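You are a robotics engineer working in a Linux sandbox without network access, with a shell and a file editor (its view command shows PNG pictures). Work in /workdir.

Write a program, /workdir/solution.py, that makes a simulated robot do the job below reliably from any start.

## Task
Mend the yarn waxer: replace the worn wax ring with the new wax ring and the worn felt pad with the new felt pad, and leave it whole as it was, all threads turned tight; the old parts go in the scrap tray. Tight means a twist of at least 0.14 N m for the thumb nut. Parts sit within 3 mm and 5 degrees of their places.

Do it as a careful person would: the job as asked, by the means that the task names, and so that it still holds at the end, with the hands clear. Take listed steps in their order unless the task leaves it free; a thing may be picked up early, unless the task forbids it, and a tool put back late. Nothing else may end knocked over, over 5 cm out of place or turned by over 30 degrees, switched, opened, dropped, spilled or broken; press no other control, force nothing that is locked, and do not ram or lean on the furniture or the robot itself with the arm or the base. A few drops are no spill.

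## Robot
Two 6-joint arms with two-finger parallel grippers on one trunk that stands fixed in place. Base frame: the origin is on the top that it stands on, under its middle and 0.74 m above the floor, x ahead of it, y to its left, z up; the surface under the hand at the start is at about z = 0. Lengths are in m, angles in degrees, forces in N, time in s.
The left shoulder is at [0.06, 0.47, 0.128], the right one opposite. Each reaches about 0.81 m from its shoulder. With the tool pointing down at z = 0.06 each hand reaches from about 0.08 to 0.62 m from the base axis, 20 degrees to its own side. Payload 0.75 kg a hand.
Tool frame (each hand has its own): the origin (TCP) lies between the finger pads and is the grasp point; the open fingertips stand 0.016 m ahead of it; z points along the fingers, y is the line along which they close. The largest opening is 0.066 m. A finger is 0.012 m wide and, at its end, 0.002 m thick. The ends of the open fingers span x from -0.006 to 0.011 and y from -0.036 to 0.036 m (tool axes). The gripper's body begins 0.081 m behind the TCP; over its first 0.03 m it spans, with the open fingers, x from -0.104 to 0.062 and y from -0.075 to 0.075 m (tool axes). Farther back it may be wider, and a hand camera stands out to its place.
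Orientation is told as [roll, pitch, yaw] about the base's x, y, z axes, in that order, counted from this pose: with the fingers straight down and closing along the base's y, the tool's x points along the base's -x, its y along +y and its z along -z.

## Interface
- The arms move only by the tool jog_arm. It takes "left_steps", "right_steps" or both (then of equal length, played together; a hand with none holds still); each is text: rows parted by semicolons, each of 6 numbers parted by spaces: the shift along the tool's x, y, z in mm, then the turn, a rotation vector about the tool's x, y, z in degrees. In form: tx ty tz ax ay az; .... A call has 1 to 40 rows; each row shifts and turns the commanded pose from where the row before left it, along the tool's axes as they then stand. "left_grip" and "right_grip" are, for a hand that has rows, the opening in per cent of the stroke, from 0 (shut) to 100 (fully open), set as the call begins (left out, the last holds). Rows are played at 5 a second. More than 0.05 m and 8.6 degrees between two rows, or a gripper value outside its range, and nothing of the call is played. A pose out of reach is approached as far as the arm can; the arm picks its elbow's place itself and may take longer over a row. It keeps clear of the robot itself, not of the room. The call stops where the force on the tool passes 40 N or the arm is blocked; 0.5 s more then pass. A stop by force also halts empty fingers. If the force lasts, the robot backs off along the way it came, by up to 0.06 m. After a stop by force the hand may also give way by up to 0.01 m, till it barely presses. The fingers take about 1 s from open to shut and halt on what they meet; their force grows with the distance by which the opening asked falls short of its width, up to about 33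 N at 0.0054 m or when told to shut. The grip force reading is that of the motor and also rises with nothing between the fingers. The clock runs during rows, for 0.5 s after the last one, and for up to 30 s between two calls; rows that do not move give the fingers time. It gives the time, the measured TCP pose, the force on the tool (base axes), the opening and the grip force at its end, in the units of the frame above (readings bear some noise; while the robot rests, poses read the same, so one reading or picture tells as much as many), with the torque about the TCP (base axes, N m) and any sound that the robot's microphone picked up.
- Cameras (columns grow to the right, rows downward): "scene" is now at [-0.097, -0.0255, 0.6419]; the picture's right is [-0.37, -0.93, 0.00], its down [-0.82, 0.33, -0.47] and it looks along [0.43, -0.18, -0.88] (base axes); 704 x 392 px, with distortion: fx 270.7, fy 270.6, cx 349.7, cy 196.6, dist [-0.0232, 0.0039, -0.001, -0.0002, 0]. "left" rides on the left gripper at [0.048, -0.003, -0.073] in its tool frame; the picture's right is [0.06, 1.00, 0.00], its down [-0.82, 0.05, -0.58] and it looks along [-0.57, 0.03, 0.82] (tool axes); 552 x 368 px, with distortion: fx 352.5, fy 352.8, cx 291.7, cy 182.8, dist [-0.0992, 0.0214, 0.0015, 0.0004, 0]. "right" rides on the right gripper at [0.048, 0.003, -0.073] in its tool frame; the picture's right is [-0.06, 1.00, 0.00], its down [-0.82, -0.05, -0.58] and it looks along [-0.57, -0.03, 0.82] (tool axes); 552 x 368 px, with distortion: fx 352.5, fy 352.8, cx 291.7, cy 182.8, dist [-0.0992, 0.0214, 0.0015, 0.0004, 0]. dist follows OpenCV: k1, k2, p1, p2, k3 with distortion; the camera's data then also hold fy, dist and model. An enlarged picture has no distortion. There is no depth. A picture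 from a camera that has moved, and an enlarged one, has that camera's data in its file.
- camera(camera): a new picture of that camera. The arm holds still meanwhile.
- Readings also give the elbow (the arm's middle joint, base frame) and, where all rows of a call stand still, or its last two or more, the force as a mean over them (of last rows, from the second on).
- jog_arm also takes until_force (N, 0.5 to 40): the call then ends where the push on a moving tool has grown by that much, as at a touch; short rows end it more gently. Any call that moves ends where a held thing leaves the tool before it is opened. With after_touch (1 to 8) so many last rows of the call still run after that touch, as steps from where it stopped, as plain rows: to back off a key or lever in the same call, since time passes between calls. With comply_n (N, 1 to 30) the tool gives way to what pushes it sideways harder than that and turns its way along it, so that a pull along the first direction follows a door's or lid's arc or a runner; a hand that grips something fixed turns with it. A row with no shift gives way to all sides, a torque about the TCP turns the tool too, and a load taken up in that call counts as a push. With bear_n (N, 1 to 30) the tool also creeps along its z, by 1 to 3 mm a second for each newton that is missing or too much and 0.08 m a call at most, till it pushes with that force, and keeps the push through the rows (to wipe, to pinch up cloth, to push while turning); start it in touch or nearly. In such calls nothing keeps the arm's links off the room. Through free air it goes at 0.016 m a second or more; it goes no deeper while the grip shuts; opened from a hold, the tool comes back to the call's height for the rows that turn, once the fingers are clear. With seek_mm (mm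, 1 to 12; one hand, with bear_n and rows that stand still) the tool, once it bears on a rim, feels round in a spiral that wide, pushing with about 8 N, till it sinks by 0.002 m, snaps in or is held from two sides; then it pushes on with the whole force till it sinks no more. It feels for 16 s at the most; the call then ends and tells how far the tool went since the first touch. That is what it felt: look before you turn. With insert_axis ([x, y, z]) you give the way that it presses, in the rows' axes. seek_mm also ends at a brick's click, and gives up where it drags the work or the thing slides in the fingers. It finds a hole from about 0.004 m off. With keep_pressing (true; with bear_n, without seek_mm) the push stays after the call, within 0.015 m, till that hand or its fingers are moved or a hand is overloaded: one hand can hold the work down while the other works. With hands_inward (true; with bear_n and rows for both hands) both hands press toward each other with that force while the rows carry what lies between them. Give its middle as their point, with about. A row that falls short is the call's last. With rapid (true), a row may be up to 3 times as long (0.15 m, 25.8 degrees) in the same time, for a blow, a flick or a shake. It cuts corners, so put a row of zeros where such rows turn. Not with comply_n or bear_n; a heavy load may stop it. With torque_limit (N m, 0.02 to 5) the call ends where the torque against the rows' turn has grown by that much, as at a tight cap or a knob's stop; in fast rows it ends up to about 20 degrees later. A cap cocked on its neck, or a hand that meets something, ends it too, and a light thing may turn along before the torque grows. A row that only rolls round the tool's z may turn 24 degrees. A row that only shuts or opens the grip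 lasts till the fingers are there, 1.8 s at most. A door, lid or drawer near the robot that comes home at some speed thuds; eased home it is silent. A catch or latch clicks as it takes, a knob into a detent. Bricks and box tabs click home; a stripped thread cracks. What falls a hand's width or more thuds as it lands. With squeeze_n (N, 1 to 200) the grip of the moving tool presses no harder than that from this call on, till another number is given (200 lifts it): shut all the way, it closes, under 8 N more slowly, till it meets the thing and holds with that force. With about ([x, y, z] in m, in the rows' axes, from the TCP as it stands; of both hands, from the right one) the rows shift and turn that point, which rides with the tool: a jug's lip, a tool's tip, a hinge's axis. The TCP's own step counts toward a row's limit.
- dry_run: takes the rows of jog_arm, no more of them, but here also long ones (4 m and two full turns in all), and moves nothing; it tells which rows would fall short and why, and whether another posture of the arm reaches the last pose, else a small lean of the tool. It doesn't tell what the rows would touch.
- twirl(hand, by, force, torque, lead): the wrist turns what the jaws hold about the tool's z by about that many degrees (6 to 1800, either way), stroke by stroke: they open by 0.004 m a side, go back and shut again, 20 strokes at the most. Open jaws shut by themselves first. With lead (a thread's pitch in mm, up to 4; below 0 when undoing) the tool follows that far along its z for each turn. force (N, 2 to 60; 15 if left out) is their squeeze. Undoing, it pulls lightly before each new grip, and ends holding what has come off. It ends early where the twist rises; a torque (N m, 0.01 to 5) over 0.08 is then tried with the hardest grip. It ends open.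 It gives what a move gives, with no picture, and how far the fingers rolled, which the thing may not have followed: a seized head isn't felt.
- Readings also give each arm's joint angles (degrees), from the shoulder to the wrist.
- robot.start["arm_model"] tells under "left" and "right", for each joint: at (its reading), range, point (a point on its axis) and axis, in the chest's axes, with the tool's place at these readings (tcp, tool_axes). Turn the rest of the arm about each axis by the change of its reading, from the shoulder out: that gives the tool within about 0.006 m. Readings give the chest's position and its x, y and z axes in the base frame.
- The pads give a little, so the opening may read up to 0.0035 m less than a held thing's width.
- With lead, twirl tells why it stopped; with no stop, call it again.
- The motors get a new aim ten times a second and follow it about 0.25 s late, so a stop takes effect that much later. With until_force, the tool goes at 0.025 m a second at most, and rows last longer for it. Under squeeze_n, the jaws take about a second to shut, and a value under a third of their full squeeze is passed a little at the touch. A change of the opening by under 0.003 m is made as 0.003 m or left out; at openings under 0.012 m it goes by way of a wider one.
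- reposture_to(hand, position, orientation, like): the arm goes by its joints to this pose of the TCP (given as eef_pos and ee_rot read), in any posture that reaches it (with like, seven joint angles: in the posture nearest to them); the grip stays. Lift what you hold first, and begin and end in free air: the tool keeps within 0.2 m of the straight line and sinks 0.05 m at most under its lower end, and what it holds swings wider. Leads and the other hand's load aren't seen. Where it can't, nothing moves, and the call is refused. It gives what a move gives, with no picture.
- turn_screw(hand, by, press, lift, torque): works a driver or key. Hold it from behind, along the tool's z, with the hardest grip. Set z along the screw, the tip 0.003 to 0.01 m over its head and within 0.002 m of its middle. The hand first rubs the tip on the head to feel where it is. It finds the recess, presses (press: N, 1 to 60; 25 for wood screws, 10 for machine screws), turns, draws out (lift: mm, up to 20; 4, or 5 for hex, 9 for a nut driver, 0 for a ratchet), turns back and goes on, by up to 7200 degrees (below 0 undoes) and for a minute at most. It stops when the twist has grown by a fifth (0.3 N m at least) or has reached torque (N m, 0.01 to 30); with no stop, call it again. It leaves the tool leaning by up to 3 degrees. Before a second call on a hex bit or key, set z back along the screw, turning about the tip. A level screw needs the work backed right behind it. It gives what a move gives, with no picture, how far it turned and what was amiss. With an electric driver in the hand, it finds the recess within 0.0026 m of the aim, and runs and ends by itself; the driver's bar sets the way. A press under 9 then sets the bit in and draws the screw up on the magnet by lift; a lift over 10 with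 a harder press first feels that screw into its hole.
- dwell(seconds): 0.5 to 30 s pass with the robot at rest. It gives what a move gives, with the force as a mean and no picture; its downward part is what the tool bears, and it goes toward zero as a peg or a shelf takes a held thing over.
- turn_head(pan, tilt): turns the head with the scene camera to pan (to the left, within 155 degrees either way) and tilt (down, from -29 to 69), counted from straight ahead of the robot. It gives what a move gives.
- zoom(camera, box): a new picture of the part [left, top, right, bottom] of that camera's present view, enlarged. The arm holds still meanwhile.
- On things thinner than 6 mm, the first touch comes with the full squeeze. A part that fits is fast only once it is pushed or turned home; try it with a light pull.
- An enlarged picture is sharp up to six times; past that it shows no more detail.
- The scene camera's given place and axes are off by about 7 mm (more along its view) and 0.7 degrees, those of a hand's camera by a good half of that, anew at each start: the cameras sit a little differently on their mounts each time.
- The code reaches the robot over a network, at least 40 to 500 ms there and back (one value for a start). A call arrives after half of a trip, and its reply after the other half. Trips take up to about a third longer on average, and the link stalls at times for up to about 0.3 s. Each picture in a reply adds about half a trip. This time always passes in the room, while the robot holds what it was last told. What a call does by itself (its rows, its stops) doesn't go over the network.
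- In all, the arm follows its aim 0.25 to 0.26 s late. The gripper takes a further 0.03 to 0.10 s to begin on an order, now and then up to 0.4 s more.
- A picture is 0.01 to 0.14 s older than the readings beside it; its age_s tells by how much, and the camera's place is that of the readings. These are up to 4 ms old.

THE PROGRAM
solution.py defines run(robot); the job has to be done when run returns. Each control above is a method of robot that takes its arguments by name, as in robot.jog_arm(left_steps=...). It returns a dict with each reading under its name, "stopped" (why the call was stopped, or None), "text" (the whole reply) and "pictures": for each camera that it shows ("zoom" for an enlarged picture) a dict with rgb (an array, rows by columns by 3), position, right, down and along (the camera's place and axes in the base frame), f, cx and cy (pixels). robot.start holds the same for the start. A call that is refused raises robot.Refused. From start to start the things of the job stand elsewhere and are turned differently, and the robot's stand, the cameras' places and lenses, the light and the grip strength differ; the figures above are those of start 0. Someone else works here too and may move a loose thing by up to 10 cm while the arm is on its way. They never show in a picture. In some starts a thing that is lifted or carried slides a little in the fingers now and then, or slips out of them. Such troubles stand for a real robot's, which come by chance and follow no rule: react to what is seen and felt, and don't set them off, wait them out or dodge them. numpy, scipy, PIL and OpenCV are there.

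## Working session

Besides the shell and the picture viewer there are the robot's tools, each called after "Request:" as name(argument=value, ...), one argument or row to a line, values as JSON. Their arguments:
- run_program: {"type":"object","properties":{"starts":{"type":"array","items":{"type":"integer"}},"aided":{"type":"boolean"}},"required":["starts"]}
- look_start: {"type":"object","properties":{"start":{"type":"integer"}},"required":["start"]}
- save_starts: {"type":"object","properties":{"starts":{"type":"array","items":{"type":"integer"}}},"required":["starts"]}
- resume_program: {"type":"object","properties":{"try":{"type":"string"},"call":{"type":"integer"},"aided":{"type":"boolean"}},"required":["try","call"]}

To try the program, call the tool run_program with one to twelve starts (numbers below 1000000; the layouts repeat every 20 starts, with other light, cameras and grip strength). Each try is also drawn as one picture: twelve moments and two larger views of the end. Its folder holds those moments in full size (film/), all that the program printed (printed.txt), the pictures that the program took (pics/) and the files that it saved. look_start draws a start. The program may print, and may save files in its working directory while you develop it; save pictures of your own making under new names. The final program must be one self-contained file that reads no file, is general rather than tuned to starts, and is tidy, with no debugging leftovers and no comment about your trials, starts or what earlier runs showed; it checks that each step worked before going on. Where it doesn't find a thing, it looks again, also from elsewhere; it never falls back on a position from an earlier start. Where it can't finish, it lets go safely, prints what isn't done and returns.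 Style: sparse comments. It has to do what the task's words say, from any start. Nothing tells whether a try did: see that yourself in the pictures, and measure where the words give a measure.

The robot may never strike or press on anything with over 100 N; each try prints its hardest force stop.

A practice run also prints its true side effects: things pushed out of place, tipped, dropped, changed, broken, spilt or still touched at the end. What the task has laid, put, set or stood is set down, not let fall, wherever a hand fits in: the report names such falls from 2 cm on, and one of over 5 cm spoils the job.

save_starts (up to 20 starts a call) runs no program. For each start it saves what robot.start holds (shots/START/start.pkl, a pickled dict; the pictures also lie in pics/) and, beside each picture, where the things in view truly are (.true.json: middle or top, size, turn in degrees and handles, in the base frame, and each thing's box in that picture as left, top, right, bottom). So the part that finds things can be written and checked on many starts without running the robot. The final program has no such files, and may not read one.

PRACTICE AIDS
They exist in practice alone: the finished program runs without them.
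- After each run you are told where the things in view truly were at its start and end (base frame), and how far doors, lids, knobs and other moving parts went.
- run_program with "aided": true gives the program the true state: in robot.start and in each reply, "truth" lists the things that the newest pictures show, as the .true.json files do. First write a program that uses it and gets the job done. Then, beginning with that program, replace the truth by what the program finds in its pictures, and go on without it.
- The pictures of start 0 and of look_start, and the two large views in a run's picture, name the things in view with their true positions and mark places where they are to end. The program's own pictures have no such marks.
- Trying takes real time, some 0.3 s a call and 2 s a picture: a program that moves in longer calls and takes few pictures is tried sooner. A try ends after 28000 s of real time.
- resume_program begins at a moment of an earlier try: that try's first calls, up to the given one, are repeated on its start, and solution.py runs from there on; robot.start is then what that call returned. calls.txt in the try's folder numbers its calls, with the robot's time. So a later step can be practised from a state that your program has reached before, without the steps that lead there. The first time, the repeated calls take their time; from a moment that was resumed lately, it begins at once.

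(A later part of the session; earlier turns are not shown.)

```bash
cd /workdir && cat src/j_handling.py src/k_job.py
```

```text
HEAD_POSES = [(-5, 62), (-25, 58), (15, 58), (-5, 48)]
TRAY_SPOTS = np.array(list(product([-25, 25, -40, 40], [0, -15, 15], [TRAY_FLOOR / MM]))) * MM


class Handling:
    """Finding, taking and setting down parts."""

    def __init__(self, robot):
        self.bench = Bench(robot)
        self.right, self.left = self.hands = self.bench.hands
        self.misses = []

    def holder(self, part):
        return next((hand for hand in self.hands if hand.part is part), None)

    def make_way_for(self, hand):
        (self.left if hand is self.right else self.right).withdraw()

    def survey(self):
        for hand in self.hands:
            hand.withdraw()
        if self.bench.head and self.bench.survey():
            return
        for pan, tilt in HEAD_POSES:
            self.bench.aim_head(pan, tilt)
            if self.bench.survey():
                return
        raise Trouble("the waxer and the tray can't be seen")

    def look_at_waxer(self, hand, back=0.07):
        self.make_way_for(hand)
        for attempt, side in enumerate(np.radians([0, 0, 40])):
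            if attempt == 1:
                self.survey()
            view = hand.visit(self.bench.waxer[:3, 3], 0.18 if hand.part else back, side)
            if self.bench.sight_waxer(hand, view):
                return view
        raise Trouble("the waxer can't be made out from near")

    def look_for(self, part, last_seen=None):
        """Finds a part anew: from the head, then with the hands' cameras."""
        bench = self.bench
        bench.forget(part)
        if bench.find_on_spindle(bench.close_up, part) or self.spot(part, bench.overview):
            return
        targets = [bench.waxer[:3, 3], bench.board[:3, 3], bench.tray[:3, 3]]
        for target, side in product(targets if last_seen is None else [last_seen] + targets, np.radians([0, 60])):
            hand = self.left if target[1] > 0.04 else self.right
            self.make_way_for(hand)
            view = hand.visit(target, 0.1, side)
            if (bench.sight_waxer(hand, view) and bench.find_on_spindle(view, part)) or self.spot(part, view):
                return
        raise Trouble("the %s can't be found" % part.name)

    def spot(self, part, view):
        """Tells whether the view shows the part lying somewhere. Places where a hand has missed it count for less."""
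        bench, found = self.bench, [(0.0, None)]
        for point in bench.likely_places(view, part):
            near = bench.zoom(point + slab(0.05, 0.05, -0.01, 0.02, 0.005)) if view is bench.overview else view
            score, T = bench.identify(near, part, point, 0.015)
            score -= 0.15 * sum(p is part and norm(q - point) < 0.025 for p, q in self.misses)
            found.append((score * bench.on_table(part.middle(T)), T))
            if found[-1][0] > 2 * SEEN:
                break
        score, T = max(found, key=first)
        if score > SEEN:
            point = part.middle(T)
            bench.loose[part] = part.resting(point * [1, 1, 0] + bench.floor()[cell_of(point)] * UP, rotvec(T[:3, :3]))
        return score > SEEN

    @staticmethod
    def grasp(part, T, yaw=0.0, pitch=0.0):
        """The hand's pose that has the part at T across a diameter, with the fingertips just clear of its underside."""
        depth = part.height / 2 - part.gap + 3 * MM * abs(np.sin(pitch))
        R = T[:3, :3] @ turn(yaw * UP) @ FINGERS_DOWN @ turn([0, pitch, 0])
        return pose(R, part.middle(T) - R @ [TIP_MIDDLE, 0, TIPS - depth])

    @staticmethod
    def best_pose(hand, room, choices, opening):
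        """Of these (cost, pose) the pose within reach that has most room for its cost, if any."""
        points = hand_underside(opening)
        usable = [(room.around(apply(T, points)) - 0.6 * abs(hand.roll_at(T)) - cost, T) for cost, T in choices
                  if tilt_of(T, -UP) < 46 * DEG and all(map(hand.reaches, (T, at_height(T, SAFE_HEIGHT))))]
        return max(usable, key=first)[1] if usable else None

    def plan_grasp(self, hand, part):
        T = self.bench.loose[part]
        pitches = np.radians([0] if tilt_of(T) < 7 * DEG else [0, -30, 30, -55, 55, -90, 90, -140, 140])
        choices = [(3 * abs(pitch), self.grasp(part, T, yaw, pitch)) for yaw, pitch in product(YAWS, pitches)]
        choices = [(cost + 12 * abs(grasp[2, 1]) + tilt_of(grasp, -UP), grasp) for cost, grasp in choices]
        return self.best_pose(hand, self.bench.room(but=part), choices, 2 * part.radius + 0.016)

    def close_on(self, hand, part, T, grasp, measure):
        """Takes hold of the part at T. measure(view) gives its pose once more, from just above it."""
        hold = inv(grasp) @ T
        clear = TIPS - apply(hold, part.solid)[:, 2].min() + 4 * MM
        hand.go(backed(grasp, clear + 8 * MM), opening=2 * part.radius + 0.016)
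        T = measure(hand.look())
        grasp = T @ inv(hold)
        if hand.glide(grasp, -grasp[:3, 2], (clear, 5 * MM, 0)) and norm(twist_to(hand.pose, grasp)[:3]) > 2.5 * MM:
            raise Trouble("the fingers met something beside the %s" % part.name)
        hand.settle(grasp, 1.6 * MM)
        hand.grip(part)
        if abs(hand.width - 2 * part.radius + 2.5 * MM) > 4.5 * MM:
            raise Trouble("the fingers missed the %s" % part.name)
        hold = inv(hand.pose) @ T
        hand.part, hand.hold = part, shifted(hold, [0, -part.middle(hold)[1], 0])

    def pick(self, hand, part, grasp):
        bench = self.bench
        self.make_way_for(hand)
        hand.travel(backed(grasp, 0.055, 0.02), opening=hand.STROKE)
        point = part.middle(bench.loose[part])
        score, T = bench.identify(hand.look(), part, point, 0.025)
        if score < SEEN:
            self.misses.append((part, point))
            raise Trouble("the %s isn't where it was" % part.name)
        bench.loose[part] = T
        grasp = self.plan_grasp(hand, part)
        if grasp is None:
            return
        if norm(twist_to(hand.pose, grasp)[3:]) > 20 * DEG:
            hand.travel(backed(grasp, 0.055))

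        def measure(view):
            score, near = part.find(view, [T], 8 * MM, 4 * MM, 3 * MM, (1 if tilt_of(T) < 7 * DEG else 4) * DEG)
            if score < SEEN:
                raise Trouble("the %s isn't where it was" % part.name)
            return near
        self.close_on(hand, part, T, grasp, measure)
        del bench.loose[part]
        hand.go(shifted(hand.pose, 0.02 * UP), step=0.01)
        hand.look()

    def free_spots(self, part, hands):
        """Places on bare wood or on the board where these hands can set the part down and take it up."""
        bench = self.bench
        heights, points = bench.heights(but=part), hand_underside(2 * part.radius + 0.016)
        room, margin = Room(heights), part.radius + 0.012
        board = cells_in(bench.board, BOARD_HALF - margin) & (grown(heights > BOARD_TOP + MM, margin) == 0)
        usable = (board | (grown(~bench.wood | (heights > 0), margin) == 0)) & (CELLS[..., 0] > 0.05)
        for hand in hands:
            usable &= cells_near(hand.chain.shoulder, 0.535) & ~cells_near(hand.chain.shoulder, 0.23)
        spots = np.dstack([CELLS, heights])[::4, ::4][usable[::4, ::4]]
        merit = -8 * np.linalg.norm(spots - bench.waxer[:3, 3], axis=1) - 1.0 * (spots[:, 2] > 0)
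        if len(hands) == 1:
            merit -= 3 * (np.linalg.norm(spots - self.left.chain.shoulder, axis=1) < 0.6)
        for hand in hands:
            bearing = np.arctan2(*(spots - hand.chain.shoulder).T[1::-1])
            merit += np.max([room.around(apply(self.grasp(part, np.eye(4), yaw), points) + spots[:, None])
                             - 0.6 * abs(wrap(yaw - bearing)) for yaw in YAWS[::2]], axis=0)
        return spots[np.argsort(-merit)[:3]]

    def set_down(self, hand, spots):
        """Sets the held part down on the best of these spots, as flat as a lean of the hand can make it."""
        bench, part = self.bench, hand.part

        def over(spot, yaw):
            lean = swing(hand.hold[:3, 2], -UP)
            T = pose(turn(yaw * UP) @ FINGERS_DOWN @ turn(unit(lean) * min(norm(lean), 39 * DEG)), np.zeros(3))
            held = T @ hand.hold
            T = shifted(T, part.middle(part.resting(spot, rotvec(held[:3, :3]))) - part.middle(held))
            return shifted(T, max(0, spot[2] - apply(T, np.vstack(fingers(hand.width)))[:, 2].min()) * UP)

        choices = [(0.02 * i, over(spot, yaw)) for i, spot in enumerate(spots) for yaw in YAWS]
        goal = self.best_pose(hand, bench.room(but=part), choices, 2 * part.radius + 0.012)
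        if goal is None:
            raise Trouble("there is no place for the %s" % part.name)
        spot = min(spots, key=lambda spot: norm(spot - part.middle(goal @ hand.hold)))
        hand.travel(shifted(goal, 0.035 * UP))
        hand.look()
        goal = over(spot, yaw_of(goal))
        touched = hand.glide(goal, UP, np.array([14, 4, -8, -18]) * MM, force=10)
        if not touched or hand.pose[2, 3] > goal[2, 3] + 8 * MM:
            raise Trouble("the place for the %s isn't clear" % part.name)
        bench.loose[part] = upright(part.middle(hand.pose @ hand.hold) * [1, 1, 0] + spot[2] * UP)
        hand.let_go()
PITCH = 1 * MM
STROKE_TURN = 168 * DEG
STROKE_RISE = PITCH * STROKE_TURN / (2 * np.pi)
THREAD = 6.5 * MM
SHOULDER = 96 * MM
TIGHT = 0.23


class Job(Handling):
    """The work on the waxer. Each step tells whether it is seen to be done, and else works toward that."""

    def __init__(self, robot):
        super().__init__(robot)
        self.tight, bench = False, self.bench
        park, scrap = (self.park, "take off the %s"), (self.scrap, "put the %s in the scrap tray")
        install, fasten = (self.install, "put on the %s"), (self.fasten, "turn the %s tight")
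        check = (self.scrap, "see that the %s is still in the scrap tray")
        order = [(park, bench.nut), (park, bench.weight), (scrap, bench.old_pad), (park, bench.disc),
                 (scrap, bench.old_ring), (install, bench.ring), (install, bench.disc), (install, bench.pad),
                 (install, bench.weight), (fasten, bench.nut), (check, bench.old_pad), (check, bench.old_ring)]
        self.steps = [(step, part, task) for (step, task), part in order]

    def get_bearings(self):
        for hand in self.hands:
            hand.withdraw()
            for yaw in np.radians([-20, 20, 0]):
                if hand.calibrate():
                    break
                hand.go(hand_pose(hand.pose[:3, 3], yaw))
        self.survey()
        for hand in (self.left, self.right):
            self.look_at_waxer(hand, back=0.11)
        self.survey()
        for part in (self.bench.ring, self.bench.pad):
            self.look_for(part)

    def over_spindle(self, hand, height):
        """The hand's pose that has the held part upright on the spindle's line, at this height."""
        now = hand.pose @ hand.hold
        return pose(turn(swing(now[:3, 2], UP)) @ now[:3, :3], apply(self.bench.waxer, height * UP)) @ inv(hand.hold)

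    def held_height(self, hand):
        return (inv(self.bench.waxer) @ hand.pose @ hand.hold)[2, 3]

    def slide(self, hand, end, force=12):
        """Takes the held part along the spindle in short steps. Tells whether it met something."""
        start = self.held_height(hand)
        heights = np.linspace(start, end, int(abs(end - start) / 0.012) + 2)[1:]
        return hand.glide(self.over_spindle(hand, 0), self.bench.waxer[:3, 2], heights, force)

    def take_hold(self, hand, part):
        """Grips the topmost part on the spindle."""
        bench = self.bench
        self.look_at_waxer(hand)
        yaw = hand.bearing(bench.waxer[:3, 3])
        T = bench.on_spindle(bench.stack[part], yaw)
        hand.go(at_height(self.grasp(part, T), STUD_TOP + TIPS + 0.02))

        def measure(view):
            if not bench.sight_waxer(hand, view):
                raise Trouble("the waxer isn't where it was")
            return bench.on_spindle(bench.stack[part], yaw)
        self.close_on(hand, part, T, self.grasp(part, T), measure)

    def draw_off(self, hand):
        part = hand.part
        if self.slide(hand, STUD_TOP + 0.01, force=15) and self.slide(hand, STUD_TOP + 0.01, force=10):
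            self.lower(hand)
            raise Trouble("the %s doesn't come off the spindle" % part.name)
        del self.bench.stack[part]
        hand.look()

    def lower(self, hand):
        """Slides the held part down the spindle till it bears, and lets go there."""
        part = hand.part
        for force in (10, 14, 18):
            self.slide(hand, part.seat - 16 * MM, force)
            if self.held_height(hand) < part.seat + 3 * MM:
                break
        self.bench.stack[part] = max(part.seat, self.held_height(hand))
        hand.let_go()

    def fetch(self, part, hands, squarely=False):
        """Gets the part into one of these hands, by way of the table where need be."""
        bench = self.bench
        for _ in range(8):
            hand = self.holder(part)
            if hand in hands and (hand.holds_squarely() or not squarely):
                return hand
            if hand:
                self.set_down(hand, self.free_spots(part, {hand, self.right}))
            elif part is bench.nut and part in bench.stack:
                self.unscrew()
            elif part in bench.stack:
                self.take_hold(self.right, part)
                self.draw_off(self.right)
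            else:
                grasps = ((hand, self.plan_grasp(hand, part)) for hand in self.hands)
                hand, grasp = next((pair for pair in grasps if pair[1] is not None), (None, None))
                if hand is None:
                    raise Trouble("the %s is out of reach" % part.name)
                self.pick(hand, part, grasp)
        raise Trouble("the %s can't be held squarely" % part.name)

    def bring_over_stud(self, hand):
        bench = self.bench
        for again in (False, True):
            if again:
                self.look_at_waxer(hand)
            level = hand_pose(bench.waxer[:3, 3] + SAFE_HEIGHT * UP, hand.bearing(bench.waxer[:3, 3]))
            hand.travel(shifted(level, -level[:3, :3] @ hand.hold[:3, 3] * [1, 1, 0]))
            hand.go(self.over_spindle(hand, STUD_TOP + 0.018))
            view = hand.look()
            if not hand.holds_squarely():
                raise Trouble("the %s has shifted in the fingers" % hand.part.name)
            if bench.sight_waxer(hand, view):
                hand.glide(self.over_spindle(hand, 0), UP, STUD_TOP + np.array([0.012, 0.007, 0.003]))
                return
        raise Trouble("the waxer isn't where it was")

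    def seek(self, hand):
        hand.command(hand.aim, rest=2, bear_n=5, seek_mm=3)
        hand.check_hold()

    def put_on(self, hand):
        part = hand.part
        self.bring_over_stud(hand)
        stuck = self.slide(hand, SHOULDER + MM if part.soft else SHOULDER - 7 * MM)
        if part.soft:
            expected = self.held_height(hand)
            hand.look()
            stuck = stuck or self.held_height(hand) > expected + 4 * MM
        elif stuck:
            self.seek(hand)
            stuck = self.slide(hand, SHOULDER - 7 * MM)
        if stuck and self.held_height(hand) > SHOULDER - 2 * MM:
            raise Trouble("the %s doesn't go on the spindle" % part.name)
        self.lower(hand)

    def stroke_middle(self):
        """The yaw about which the right hand has most room to turn the nut."""
        hand, room = self.right, self.bench.room(spindle=False)
        centre, points = apply(self.bench.waxer, 0.108 * UP), hand_underside(0.045)
        bearing = hand.bearing(centre)
        sweep = np.linspace(-0.5, 0.5, 13) * STROKE_TURN

        def merit(middle):
            rooms = [room.around(apply(hand_pose(centre, middle + yaw), points)) for yaw in sweep]
            return min(rooms) - abs(middle - bearing + 25 * DEG)
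        return max(bearing + np.arange(-60, 61, 10) * DEG, key=merit)

    def grip_nut(self, yaw):
        """Takes the nut on the stud with the last joint's axis on the spindle's."""
        hand, nut = self.right, self.bench.nut
        T = self.bench.on_spindle(self.bench.stack[nut], yaw)
        grasp = T @ pose(FINGERS_DOWN, (TIPS + nut.gap) * UP)
        if hand.pose[2, 3] > grasp[2, 3] + 0.01:
            hand.travel(backed(grasp, 0.032), opening=0.046)
            hand.glide(grasp, UP, (0.021, 0.006, 0))
        else:
            hand.open(0.042)
            hand.roll(hand.roll_at(hand.pose) - hand.roll_at(grasp), spin=22 * DEG)
        hand.settle(grasp, 1.4 * MM)
        hand.grip(nut)
        if abs(hand.width - 2 * nut.radius + 1.5 * MM) > 3.5 * MM:
            raise Trouble("the fingers missed the thumb nut")
        hold = inv(hand.pose) @ T
        hand.part, hand.hold = nut, shifted(hold, [0, -hold[1, 3], 0])

    def nut_lifts(self):
        """Tries the held nut with a light pull."""
        hand, start = self.right, self.right.pose
        hand.step(shifted(start, 5 * MM * UP), step=0.003, until_force=20)
        if hand.pose[2, 3] - start[2, 3] > 2.5 * MM:
            return True
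        hand.step(start, step=0.003, until_force=30)
        return False

    def unscrew(self):
        hand, stack, nut = self.right, self.bench.stack, self.bench.nut
        self.look_at_waxer(hand)
        middle = self.stroke_middle()
        for stroke in range(24):
            self.grip_nut(middle - STROKE_TURN / 2)
            hand.roll(-STROKE_TURN, -STROKE_RISE, spin=(8 if stroke == 0 else 21) * DEG)
            stack[nut] = min(stack[nut] + STROKE_RISE, nut.seat + THREAD)
            if stack[nut] > nut.seat + THREAD - 0.6 * MM and self.nut_lifts():
                if not self.slide(hand, STUD_TOP + 0.01):
                    del stack[nut]
                    hand.look()
                    return
                self.slide(hand, stack[nut])
        raise Trouble("the thumb nut doesn't come off")

    def start_nut(self):
        hand, nut = self.fetch(self.bench.nut, [self.right], squarely=True), self.bench.nut
        self.bring_over_stud(hand)
        if self.slide(hand, nut.seat - 8 * MM, force=10) and self.held_height(hand) > STUD_TOP - 2 * MM:
            self.seek(hand)
        hand.look()
        if abs(self.held_height(hand) - nut.seat - THREAD) > 3 * MM or tilt_of(hand.pose @ hand.hold) > 8 * DEG:
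            raise Trouble("the thumb nut doesn't go on the stud")
        self.bench.stack[nut] = nut.seat + THREAD

    def screw_down(self):
        hand, stack, nut = self.right, self.bench.stack, self.bench.nut
        middle, idle = self.stroke_middle(), []
        for _ in range(24):
            self.grip_nut(middle + STROKE_TURN / 2)
            start = hand.roll_at(hand.pose)
            hand.step(shifted(hand.pose, -1 * MM * UP), until_force=8)
            stopped = hand.roll(STROKE_TURN - 30 * DEG, STROKE_RISE, torque_limit=0.12,
                                spin=(21 if stack[nut] > nut.seat + 2 * MM else 8) * DEG)
            stack[nut] = max(stack[nut] - PITCH * (start - hand.roll_at(hand.pose)) / (2 * np.pi), nut.seat)
            if not stopped and hand.twist > -0.16:
                idle.append(-hand.twist)
            elif self.tighten(friction=np.clip(np.median(idle or [0.04]), 0.02, 0.07)):
                self.tight = True
                hand.let_go()
                return
        raise Trouble("the thumb nut doesn't come tight")

    def tighten(self, friction):
        """Turns the nut on in small steps. Tells whether the twist rose to TIGHT, or nearly so before the grip gave."""
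        twists = [0.0]
        while len(twists) < 19:
            self.right.roll(2.5 * DEG, rest=1)
            twists.append(-self.right.twist - friction)
            if np.mean(twists[-2:]) > TIGHT or twists[-1] > TIGHT + 0.07:
                return True
        return np.convolve(twists, [0.5, 0.5]).max() > TIGHT - 0.04

    def park(self, part):
        if part in self.bench.loose:
            return True
        self.set_down(self.fetch(part, [self.right]), self.free_spots(part, [self.right]))

    def look_into_tray(self):
        hand, bench = self.right, self.bench
        self.make_way_for(hand)
        view = hand.visit(bench.tray[:3, 3], 0.1)
        if not bench.sight_tray(view):
            self.survey()
        return view

    def scrap(self, part):
        bench = self.bench
        if bench.in_tray(part):
            score, T = bench.identify(self.look_into_tray(), part, part.middle(bench.loose[part]), 0.02)
            if score < SEEN:
                raise Trouble("the %s can't be seen in the tray" % part.name)
            bench.loose[part] = T
            return bench.in_tray(part)
        hand = self.fetch(part, [self.right])
        self.look_into_tray()
        self.set_down(hand, apply(bench.tray, TRAY_SPOTS))

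    def height_seen(self, part):
        """How far above its seat the part is seen on the spindle."""
        if not self.bench.find_on_spindle(self.look_at_waxer(self.right), part):
            raise Trouble("the %s can't be seen on the spindle" % part.name)
        return self.bench.stack[part] - part.seat

    def install(self, part):
        bench = self.bench
        if part not in bench.stack:
            above = bench.waxer[:3, 3] + (SAFE_HEIGHT + 0.04) * UP
            hands = self.hands if self.left.reaches(hand_pose(above, self.left.bearing(above))) else [self.right]
            self.put_on(self.fetch(part, hands, squarely=True))
        elif self.height_seen(part) > 2.5 * MM:
            self.take_hold(self.right, part)
            self.lower(self.right)
        else:
            bench.stack[part] = part.seat
            return True

    def fasten(self, nut):
        if nut not in self.bench.stack:
            self.start_nut()
        elif self.height_seen(nut) < 2.5 * MM and self.tight:
            return True
        elif self.tight:
            self.tight = False
            self.unscrew()
            return False
        self.screw_down()

    def recover(self, part):
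        """Gets the hands clear and looks at everything anew."""
        bench = self.bench
        hand = min(self.hands, key=lambda hand: norm(hand.pose[:2, 3] - bench.waxer[:2, 3]))
        last_seen = bench.loose[part][:3, 3] if part in bench.loose else hand.pose[:3, 3] * [1, 1, 0]
        if hand.part and part in bench.stack:
            hand.let_go()
        for hand in self.hands:
            if not hand.part and hand.width < 2 * part.radius + 0.01:
                hand.open(2 * part.radius + 0.012)
        self.survey()
        if not self.holder(part):
            self.look_for(part, last_seen)

    def manage(self, step, part):
        """Repeats a step till it is done, with a fresh look at everything after each trouble."""
        troubles, muddled = [], False
        for _ in range(24):
            try:
                if muddled:
                    self.recover(part)
                muddled = False
                if step(part):
                    return
            except (Trouble, self.bench.robot.Refused) as trouble:
                print("Trouble:", trouble)
                troubles.append(str(trouble))
                muddled = True
                if troubles.count(troubles[-1]) > 5:
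                    break
        raise Trouble("the %s can't be brought to its place" % part.name)

    def mend(self):
        for tries_left in (2, 1, 0):
            try:
                self.get_bearings()
                break
            except Trouble:
                if not tries_left:
                    raise
        while self.steps:
            self.manage(*self.steps[0][:2])
            self.steps.pop(0)

    def finish(self):
        """Sets down whatever is still held, and takes the hands clear."""
        for hand in sorted(self.hands, key=lambda hand: hand.pose[2, 3]):
            for _ in range(3):
                try:
                    if hand.part in self.bench.stack:
                        hand.let_go()
                    elif hand.part:
                        self.make_way_for(hand)
                        self.set_down(hand, self.free_spots(hand.part, [hand]))
                    hand.withdraw()
                    break
                except (Trouble, self.bench.robot.Refused) as trouble:
                    print("Trouble:", trouble)


def run(robot):
    job = Job(robot)
    try:
        job.mend()
    except (Trouble, robot.Refused) as trouble:
        print("Giving up:", trouble)
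    finally:
        job.finish()
        for _, part, task in job.steps:
            print("Not done:", task % part.name)
```

```bash
cd /workdir && cat dev/tail.py && cat dev/show.sh dev/brief.sh dev/v2.py dev/v6.py dev/common.py && ls runs | tail -12
```

```text
# ---- development logging, not part of the solution ----
import pickle as _pickle, traceback as _tb, time as _time, sys as _sys
np.set_printoptions(precision=1, suppress=True, linewidth=200)
_LOG, _CMDS = [], []
_OUT = open("log.txt", "w")
def _say(*a): print(*a, file=_OUT, flush=True)
class _Spy:
    def __init__(s, robot): s.r, s.start, s.Refused, s.n, s.truth = robot, robot.start, robot.Refused, 0, {}; s.keep(robot.start); s.last = robot.start
    def keep(s, reply):
        for t in reply.get("truth") or []:
            if "centre" in t: s.truth[t["name"] + (" L" if t["name"] == "porcelain disc" and abs(t["centre"][2] - .039) < .002 else "")] = t
    def __getattr__(s, name):
        def call(**k):
            s.n += 1
            if s.n > _MAXN: raise RuntimeError("too many calls")
            reply = getattr(s.r, name)(**k); s.keep(reply); s.last = reply
            if name == "jog_arm":
                side = "right" if "right_steps" in k else "left"
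                rows = np.array([r.split() for r in k[side + "_steps"].split(";")], float)
                _say("   #%d %s" % (s.n, side[0]), rows.sum(0), {a: round(b, 2) for a, b in k.items() if "steps" not in a} or "", "p", np.array(reply[side + "_eef_pos"]) * 1e3,
                     "F", np.array(reply[side + "_ft_force"]), "tz %.2f w %.1f/%.1f" % (reply[side + "_wrist_torque"][2], reply[side + "_gripper_width"] * 1e3, reply[side + "_gripper_force"]),
                     ("STOP " + reply["stopped"].split("):")[-1].split(";")[0][:60]) if reply["stopped"] else "", "".join(" SOUND " + l for l in reply["text"].split("\n") if "sound" in l.lower() or "heard" in l.lower()))
            if name in ("camera", "zoom"): s.pic = list(reply["pictures"].values())[0]; s.picn = s.n; _say("   #%d" % s.n, name, k)
            return reply
        return call
_MAXN = globals().get("_MAXN", 1300)
def _wrap(cls, name, after=None):
    f = getattr(cls, name)
    def g(self, *a, **k):
        if not after: _say(name, *[getattr(x, "name", getattr(x, "side", "")) for x in a], *["%s %.2f" % i for i in k.items() if isinstance(i[1], float)], "(after #%d)" % _SPY.n)
        r = f(self, *a, **k)
        if after: after(self, r, *a, **k)
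        return r
    setattr(cls, name, g)
_vinit = View.__init__
def _vinit2(self, picture):
    _vinit(self, picture); self.pic, self.n, self.truth = picture, _SPY.n, dict(_SPY.truth)
View.__init__ = _vinit2
def _entry(view, **k):
    _LOG.append(dict(n=view.n, pic=view.pic, pose=view.pose, screens=list(view.screens), truth=view.truth, **k))
def _true(view, part):
    t = view.truth.get({"new wax ring": "wax ring", "new felt pad": "felt pad"}.get(part.name, part.name))
    return np.array(t["centre"]) if t else np.full(3, np.nan)
def _find(self, r, view, poses, radius, *dev):
    how = _sys._getframe(2).f_code.co_name
    _say("  find[%d]" % view.n, how, self.name, len(poses), "score %.2f" % r[0], "at", r[1][:3, 3] * 1e3, "moved", (r[1] - poses[0])[:3, 3] * 1e3, "tilt %.0f" % np.degrees(tilt_of(r[1])), "-true", (self.middle(r[1]) - _true(view, self)) * 1e3)
    _entry(view, kind="part", how=how, name=self.name, T=poses[0], poses=poses, radius=radius, dev=dev, fit=r[1], score=r[0], hands={h.side: (h.pose, h.width, getattr(h.part, "name", None)) for h in _JOB.hands})
def _sight(self, r, view, camera, guess=None):
    t = view.truth.get("yarn waxer")
    _say("  waxer[%d]" % view.n, r, "rough" if guess is not None else "", *((self.waxer[:3, 3] * 1e3, "tilt %.2f" % np.degrees(tilt_of(self.waxer)), "-true", (self.waxer[:2, 3] - t["centre"][:2]) * 1e3 if t else "") if r else ()))
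    _entry(view, kind="waxer", ok=r, T=self.waxer if r else self.calibration.waxer, stack={p.name: h for p, h in self.stack.items()})
def _survey(self, r):
    _say("  survey", r, *((self.tray[:2, 3] * 1e3, self.board[:2, 3] * 1e3) if self.tray is not None else ()))
    _entry(self.overview, kind="survey", ok=r, T=self.waxer, tray=self.tray, board=self.board, wood=self.wood, tall=self.tall)
def _tray(self, r, view):
    t = view.truth.get("scrap tray")
    _say("  tray[%d]" % view.n, r, self.tray[:2, 3] * 1e3, "-true", (self.tray[:2, 3] - t["centre"][:2]) * 1e3 if t else "")
    _entry(view, kind="tray", ok=r, T=self.tray, waxer=self.waxer)
def _move(self, r, goal, **k):
    _say("        miss", twist_to(goal, self.pose)[:3] * 1e3, "lag", np.degrees(self.lag)[:5].round(2).tolist(), "s", self.strain[:5])
_cmd = Arm.command
def _cmd2(self, aim, **k):
    q0, a0 = self.q, self.chain.solve(self.aim, self.q); r = _cmd(self, aim, **k)
    _CMDS.append((_SPY.n, self.side, q0, a0, self.chain.solve(aim, self.q), self.q, k, r, self.force, getattr(getattr(self, "part", None), "name", None)))
    return r
Arm.command = _cmd2
_wrap(Arm, "move", _move); _wrap(Part, "find", _find); _wrap(Bench, "sight", _sight); _wrap(Bench, "survey", _survey); _wrap(Bench, "sight_tray", _tray)
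for _c in (Handling, Job):
    for _n in [n for n, f in vars(_c).items() if callable(f) and n[0] != "_" and n not in ("grasp", "best_pose", "over_spindle", "plan_grasp", "holder", "make_way_for", "held_height", "manage", "free_spots", "stroke_middle")]: _wrap(_c, _n)
_init = Job.__init__
def _init2(self, robot):
    global _JOB
    _JOB = self; _init(self, robot)
Job.__init__ = _init2
_tinit = Trouble.__init__
def _tinit2(self, *a):
    _tinit(self, *a); _say("TROUBLE", *a, "(after #%d)" % _SPY.n)
Trouble.__init__ = _tinit2
_run = run
def run(robot):
    global _SPY
    _SPY = _Spy(robot); t0 = _time.time(); c0 = _time.process_time()
    try: _run(_SPY)
    except Exception: _say(_tb.format_exc()); print(_tb.format_exc().strip().split("\n")[-1][-200:], "after", _SPY.n)
    _say("real %.0f cpu %.0f" % (_time.time() - t0, _time.process_time() - c0))
    _pickle.dump(_LOG, open("log.pkl", "wb")); _pickle.dump(_CMDS, open("cmds.pkl", "wb"))
#!/bin/bash
# show.sh RUN FROM TO : log lines between two call numbers, compacted
python3 - "$@" <<'P'
import sys,re
L=open('/workdir/runs/%s/log.txt'%sys.argv[1]).read().replace('\n        miss',' miss').split('\n')
a,b=int(sys.argv[2]),int(sys.argv[3]);n=0
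for l in L:
    m=re.match(r'   #(\d+)',l)
    if m:n=int(m.group(1))
    if a<=n<=b and not l.startswith(('  File','    ','Trace')):
        if len(sys.argv)<5: l=re.sub(r' lag .*','',l)
        l=re.sub(r'\s+',' ',l).replace('[ ','[').replace('. ',' ').replace("'",'').replace('until_force','uf').replace('right_grip','g').replace('left_grip','g').replace('squeeze_n','sq').replace('stopped in row','row').replace('the force on the tool changed by as much as was asked','touch')
        print(l[:230])
P
#!/bin/bash
# brief.sh RUN [pattern]
grep -E "${2:-^  (find|waxer|survey|tray)|^real|TROUBLE|SOUND}" /workdir/runs/$1/log.txt | sed -E 's/ +/ /g; s/\[ /[/g; s/ \]/]/g; s/\. / /g; s/\.\]/]/g' | cut -c1-200
exec(open('/workdir/dev/common.py').read())
cols=int(sys.argv[1]); ims=[]
for arg in sys.argv[2:]:
  run,sel=arg.split(':'); last={}
  for e in load(run):
    if e['kind']=='waxer' and str(e['n']) in sel.split(','): last[e['n']]=e
  for e in last.values():
    v=viewof(e); im=bgr(v).copy()
    for _,pts,_ in waxer_contours(v,{P[n]:h for n,h in e['stack'].items()})(e['T'],2): dots(im,v.pixels(pts[v.shows(pts)]),(255,0,255),1)
    dots(im,v.pixels(apply(e['T'],[[0,0,STUD_TOP]])),(0,255,255),2)
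    cv2.putText(im,'%s %d %s'%(run[9:],e['n'],e['ok']),(3,14),0,.5,(255,255,0),1); ims.append(cv2.resize(im,(int(im.shape[1]*368/im.shape[0]),368)))
mont(ims,cols,'pics/m.png')
exec(open('/workdir/dev/common.py').read())
# v6.py cols size run:n,n  re-fits logged finds with the present model; one tile per (view, wide search)
cols,S=int(sys.argv[1]),int(sys.argv[2]); ims=[]; Z=float(os.environ.get('Z',1.5)); G=float(os.environ.get('G',0.7))
for arg in sys.argv[3:]:
  run,sel=arg.split(':'); best={}
  for e in load(run):
    if e['kind']=='part' and str(e['n']) in sel.split(','):
        p=P[e['name']]; v=viewof(e)
        poses=e['poses']
        if len(poses)==48: q=p.middle(poses[0]); q[2]=apply(poses[0],p.solid)[:,2].min(); poses=[p.resting(q,l) for l in p.LEANS]
        s,T=p.find(v,poses,e['radius'],*e['dev']); k=(e['n'],e['name'])
        t=e['truth'].get(TN.get(e['name'],e['name']),{})
        if s>0.35: print(run,e['n'],e['name'],e['how'],len(poses),'s %.2f (was %.2f) tilt %.1f true %s'%(s,e['score'],np.degrees(tilt_of(T)),t.get('tilt')),(p.middle(T)-t.get('centre',np.nan))*1e3)
        if k not in best or s>best[k][0]: best[k]=(s,T,e,v,p)
  for s,T,e,v,p in best.values():
    im=(255*(bgr(v)/255.)**G).astype(np.uint8)
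    uv=v.pixels(apply(T,p.solid)); c=(uv.min(0)+uv.max(0))/2; k=S/(Z*np.ptp(uv,axis=0).max())
    M=np.array([[k,0,S/2-k*c[0]],[0,k,S/2-k*c[1]]]); im=cv2.warpAffine(im,M,(S,S),flags=cv2.INTER_CUBIC)
    for pts,_ in p.lines(v,T):
        if len(pts): dots(im,v.pixels(pts[v.shows(pts)])*k+M[:,2],(255,0,255) if 'new felt' not in p.name else (0,255,0),1)
    cv2.putText(im,'%s %d %.2f t%.0f'%(run[9:],e['n'],s,np.degrees(tilt_of(T))),(3,14),0,.5,(255,255,0),1); ims.append(im)
mont(ims,cols,'pics/m.png')
exec(open('/workdir/dev/load.py').read())
def mkparts():
    st=pickle.load(open('/workdir/shots/0/start.pkl','rb'))
    class Rb: start=st
    b=Bench(Rb)
    return b,{p.name:p for p in vars(b).values() if isinstance(p,Part)}
B,P=mkparts()
TN={"new wax ring":"wax ring","new felt pad":"felt pad"}
def load(run): return pickle.load(open('/workdir/runs/%s/log.pkl'%run,'rb'))
def viewof(e):
    v=View(e['pic']); v.pose=e['pose'].copy(); v.screens=list(e['screens']); return v
def truebottom(e,name):
    t=e['truth'].get(TN.get(name,name))
    if t is None: return np.full(3,np.nan)
    return np.array(t['centre'])-[0,0,t['size'][2]/2]
035_start6
036_start6
037_start13
038_start3
039_start10
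039_start12
039_start15
039_start18
039_start4
039_start5
039_start6
039_start7
```

```bash
cd /workdir && python3 dev/v2.py 2 039_start10:297,303
```

```text
(no output)
```

View /workdir/pics/m.png

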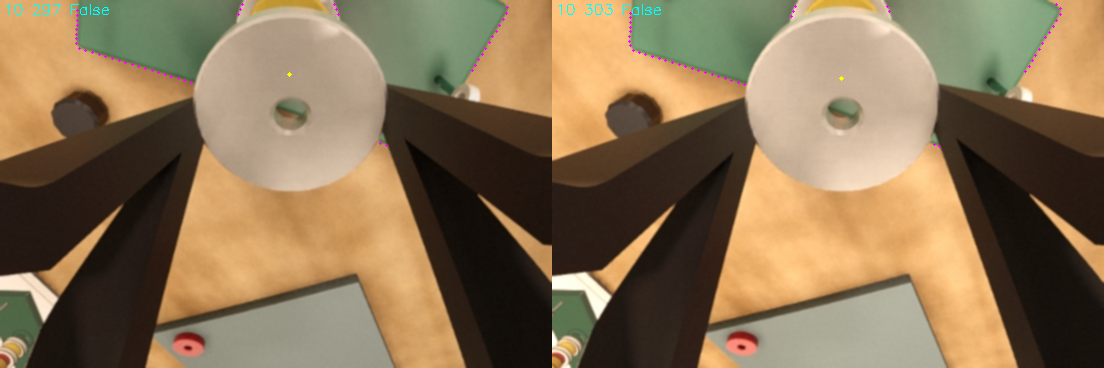

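```bash
cd /workdir && dev/show.sh 039_start10 280 304
```

```text
 #280 r [1.6 2 -79 -0.1 0 -0.3] p [197.9 -50.2 156 ] F [0.7 0.6 -3 ] tz 0.00 w 50.0/0.1 miss [0.1 0.3 1.4]
install new wax ring (after #280)
height_seen new wax ring (after #280)
look_at_waxer right (after #280)
 #281 r [74.1 -4.2 2.4 0.5 0.5 -0.3] {g: 100.0} p [175.4 -118.5 160.7] F [1.6 5.2 0.1] tz -0.02 w 66.0/0.1 miss [-0.2 0 1.7]
 #282 camera {camera: right}
 waxer[282] True [196.9 -50.1 -0.1] tilt 0.03 -true [-0.1 0.9]
 find[282] find_on_spindle new wax ring 21 score 0.69 at [196.4 -50.7 44.4] moved [-0.5 -0.6 0.5] tilt 1 -true [-0.7 1.1 0.4]
install porcelain disc (after #282)
fetch porcelain disc (after #282)
pick right porcelain disc (after #282)
 #283 r [110 4.2 7.4 0.5 0.9 -2.8] {g: 100.0} p [135.8 -219.9 156 ] F [1.1 4.2 0.6] tz -0.01 w 66.0/0.1 miss [1.1 -1.8 0.5]
 #284 r [-4.2 1.3 87.4 -0.6 1 0.1] {uf: 20} p [133.2 -217.6 72.8] F [0.5 0.4 2.9] tz 0.02 w 66.0/0.1 miss [-1.9 0.5 -1.1]
 #285 camera {camera: right}
 find[285] identify porcelain disc 5 score 0.98 at [140.8 -199.5 -1.1] moved [1 0.9 -1.1] tilt 1 -true [0.7 1.4 -1.6]
 find[285] identify porcelain disc 66 score 1.07 at [141 -199.1 -1.8] moved [1.2 -0.2 -9.6] tilt 5 -true [0.8 1.6 -2.3]
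close_on right porcelain disc (after #285)
 #286 r [-20.3 -2.4 35.6 0.8 -1.6 -0.3] {uf: 20, g: 96.82} p [141.4 -200.3 36.7] F [-0.3 -1 2.2] tz -0.03 w 66.0/0.0 miss [-0.1 -1.4 0.7]
 #287 camera {camera: right}
 find[287] measure porcelain disc 1 score 0.97 at [140.7 -199.7 -0.7] moved [-0 -0.2 0.4] tilt 2 -true [0.6 1.1 -1.2]
 #288 r [1.2 1.4 8.9 0.3 -0.7 -0.1] {uf: 12} p [139.8 -199.6 28.6] F [0.5 0.8 1.7] tz -0.03 w 66.0/0.0 miss [-1.7 -0.3 0.3]
 #289 r [-1.2 -2.8 5.6 0.1 -0.1 0.9] {uf: 12} p [141.2 -199.1 22.1] F [-0.5 0.9 2 ] tz -0.04 w 66.0/0.0 miss [-0.5 0.1 -0.7]
 #290 r [-0.2 -0 4.2 -0.4 0.3 0.3] {uf: 12} p [142.2 -199.8 17.9] F [-0.2 -0.4 2.8] tz 0.02 w 66.0/0.1 miss [0.5 -0.8 0.1]
 #291 r [0 0 0 0 0 0.] {sq: 16, g: 0.0} p [142.5 -199.6 17.7] F [0.7 0.9 6.6] tz 0.00 w 46.4/14.8 
 #292 r [-7 0.6 -29.5 -0.1 -1.7 -0.1] p [143.2 -198.1 39.7] F [-0.3 0.4 -4.3] tz 0.05 w 46.4/14.3 miss [0.9 1.4 1.9]
 #293 camera {camera: right}
 find[293] measure_hold porcelain disc 15 score 1.07 at [143.3 -198.4 21.2] moved [-0.3 -1.2 -0.1] tilt 3 -true [1.2 0.5 -0.3]
 find[293] measure_hold porcelain disc 1 score 1.07 at [143.3 -198.3 21.2] moved [-0.3 -1.2 -0.1] tilt 3 -true [1.2 0.5 -0.3]
put_on right (after #293)
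bring_over_stud right (after #293)
 #294 r [-2 1.5 -115.3 -0.1 0 -0.2] p [142.3 -198.8 152.9] F [1.9 1.1 -3.4] tz -0.01 w 46.4/14.6 miss [-1.3 -2.2 -2.4]
 #295 r [-160.7 -2.4 7.4 -0.2 3.3 2.2] p [196.8 -49.7 154.3] F [-2.2 -6.8 -1.7] tz 0.02 w 46.4/14.5 miss [-2.6 -1.1 -0.3]
 #296 r [-0.4 -2.6 14.6 -0.7 0.8 0.2] {uf: 20} p [199.2 -46.9 143 ] F [0.4 -0.6 2.2] tz 0.03 w 46.4/14.5 miss [-0.4 1.6 -1.1]
 #297 camera {camera: right}
 find[297] measure_hold porcelain disc 15 score 1.01 at [197.7 -47.8 124.7] moved [0 0.1 -0.2] tilt 1 -true [-0.3 1.2 -0.8]
 find[297] measure_hold porcelain disc 1 score 1.02 at [197.7 -47.8 124.8] moved [0 0.1 -0.1] tilt 1 -true [-0.3 1.2 -0.7]
 waxer[297] False 
 waxer[297] False rough
look_at_waxer right (after #297)
 #298 r [-0.6 0.7 -24.8 -0.1 -1.5 -0.1] p [200.4 -46 153.9] F [0.5 -0.2 -3.6] tz -0.03 w 46.4/14.1 miss [-0 0.2 -0.7]
 #299 r [190.5 -7.3 4.7 1 -0.1 -0.4] p [140.9 -223.8 158.8] F [1.4 3.5 0.6] tz 0.00 w 46.4/14.0 miss [0.6 -1 -0.7]
 #300 camera {camera: right}
 find[300] measure_hold porcelain disc 15 score 1.01 at [141.4 -225.9 139.6] moved [-0 -0.1 0 ] tilt 1 -true [-0.6 1.1 -0.9]
 find[300] measure_hold porcelain disc 1 score 1.01 at [141.4 -225.9 139.6] moved [-0 -0.1 0 ] tilt 1 -true [-0.6 1.1 -0.9]
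 waxer[300] True [196.9 -50.7 0.1] tilt 0.03 -true [-0.1 0.3]
 #301 r [-188 10 3.4 -0.3 0.7 0.2] p [199.9 -49 158 ] F [-1.3 -5.7 -1.9] tz -0.01 w 46.4/13.8 miss [0.5 -0 3.4]
 #302 r [1.8 -0.5 18.1 -0.4 0.9 0.2] {uf: 20} p [198.5 -48.8 142.8] F [-0.2 0.6 0.1] tz 0.03 w 46.4/14.5 miss [-1 0.1 -1.5]
 #303 camera {camera: right}
 find[303] measure_hold porcelain disc 15 score 1.03 at [196.9 -49.6 124.3] moved [0 0 0.] tilt 0 -true [-1.1 0.4 -1.2]
 find[303] measure_hold porcelain disc 1 score 1.03 at [196.9 -49.6 124.3] moved [0 0 -0.] tilt 0 -true [-1.1 0.4 -1.2]
 waxer[303] False 
 waxer[303] False rough
TROUBLE the waxer isnt where it was (after #303)
recover porcelain disc (after #303)
 #304 l [0 0 0 0 0 0.] {g: 90.77} p [300.7 462.2 209.4] F [0.5 -0.4 -0.2] tz 0.03 w 60.0/0.1 
survey (after #304)
```

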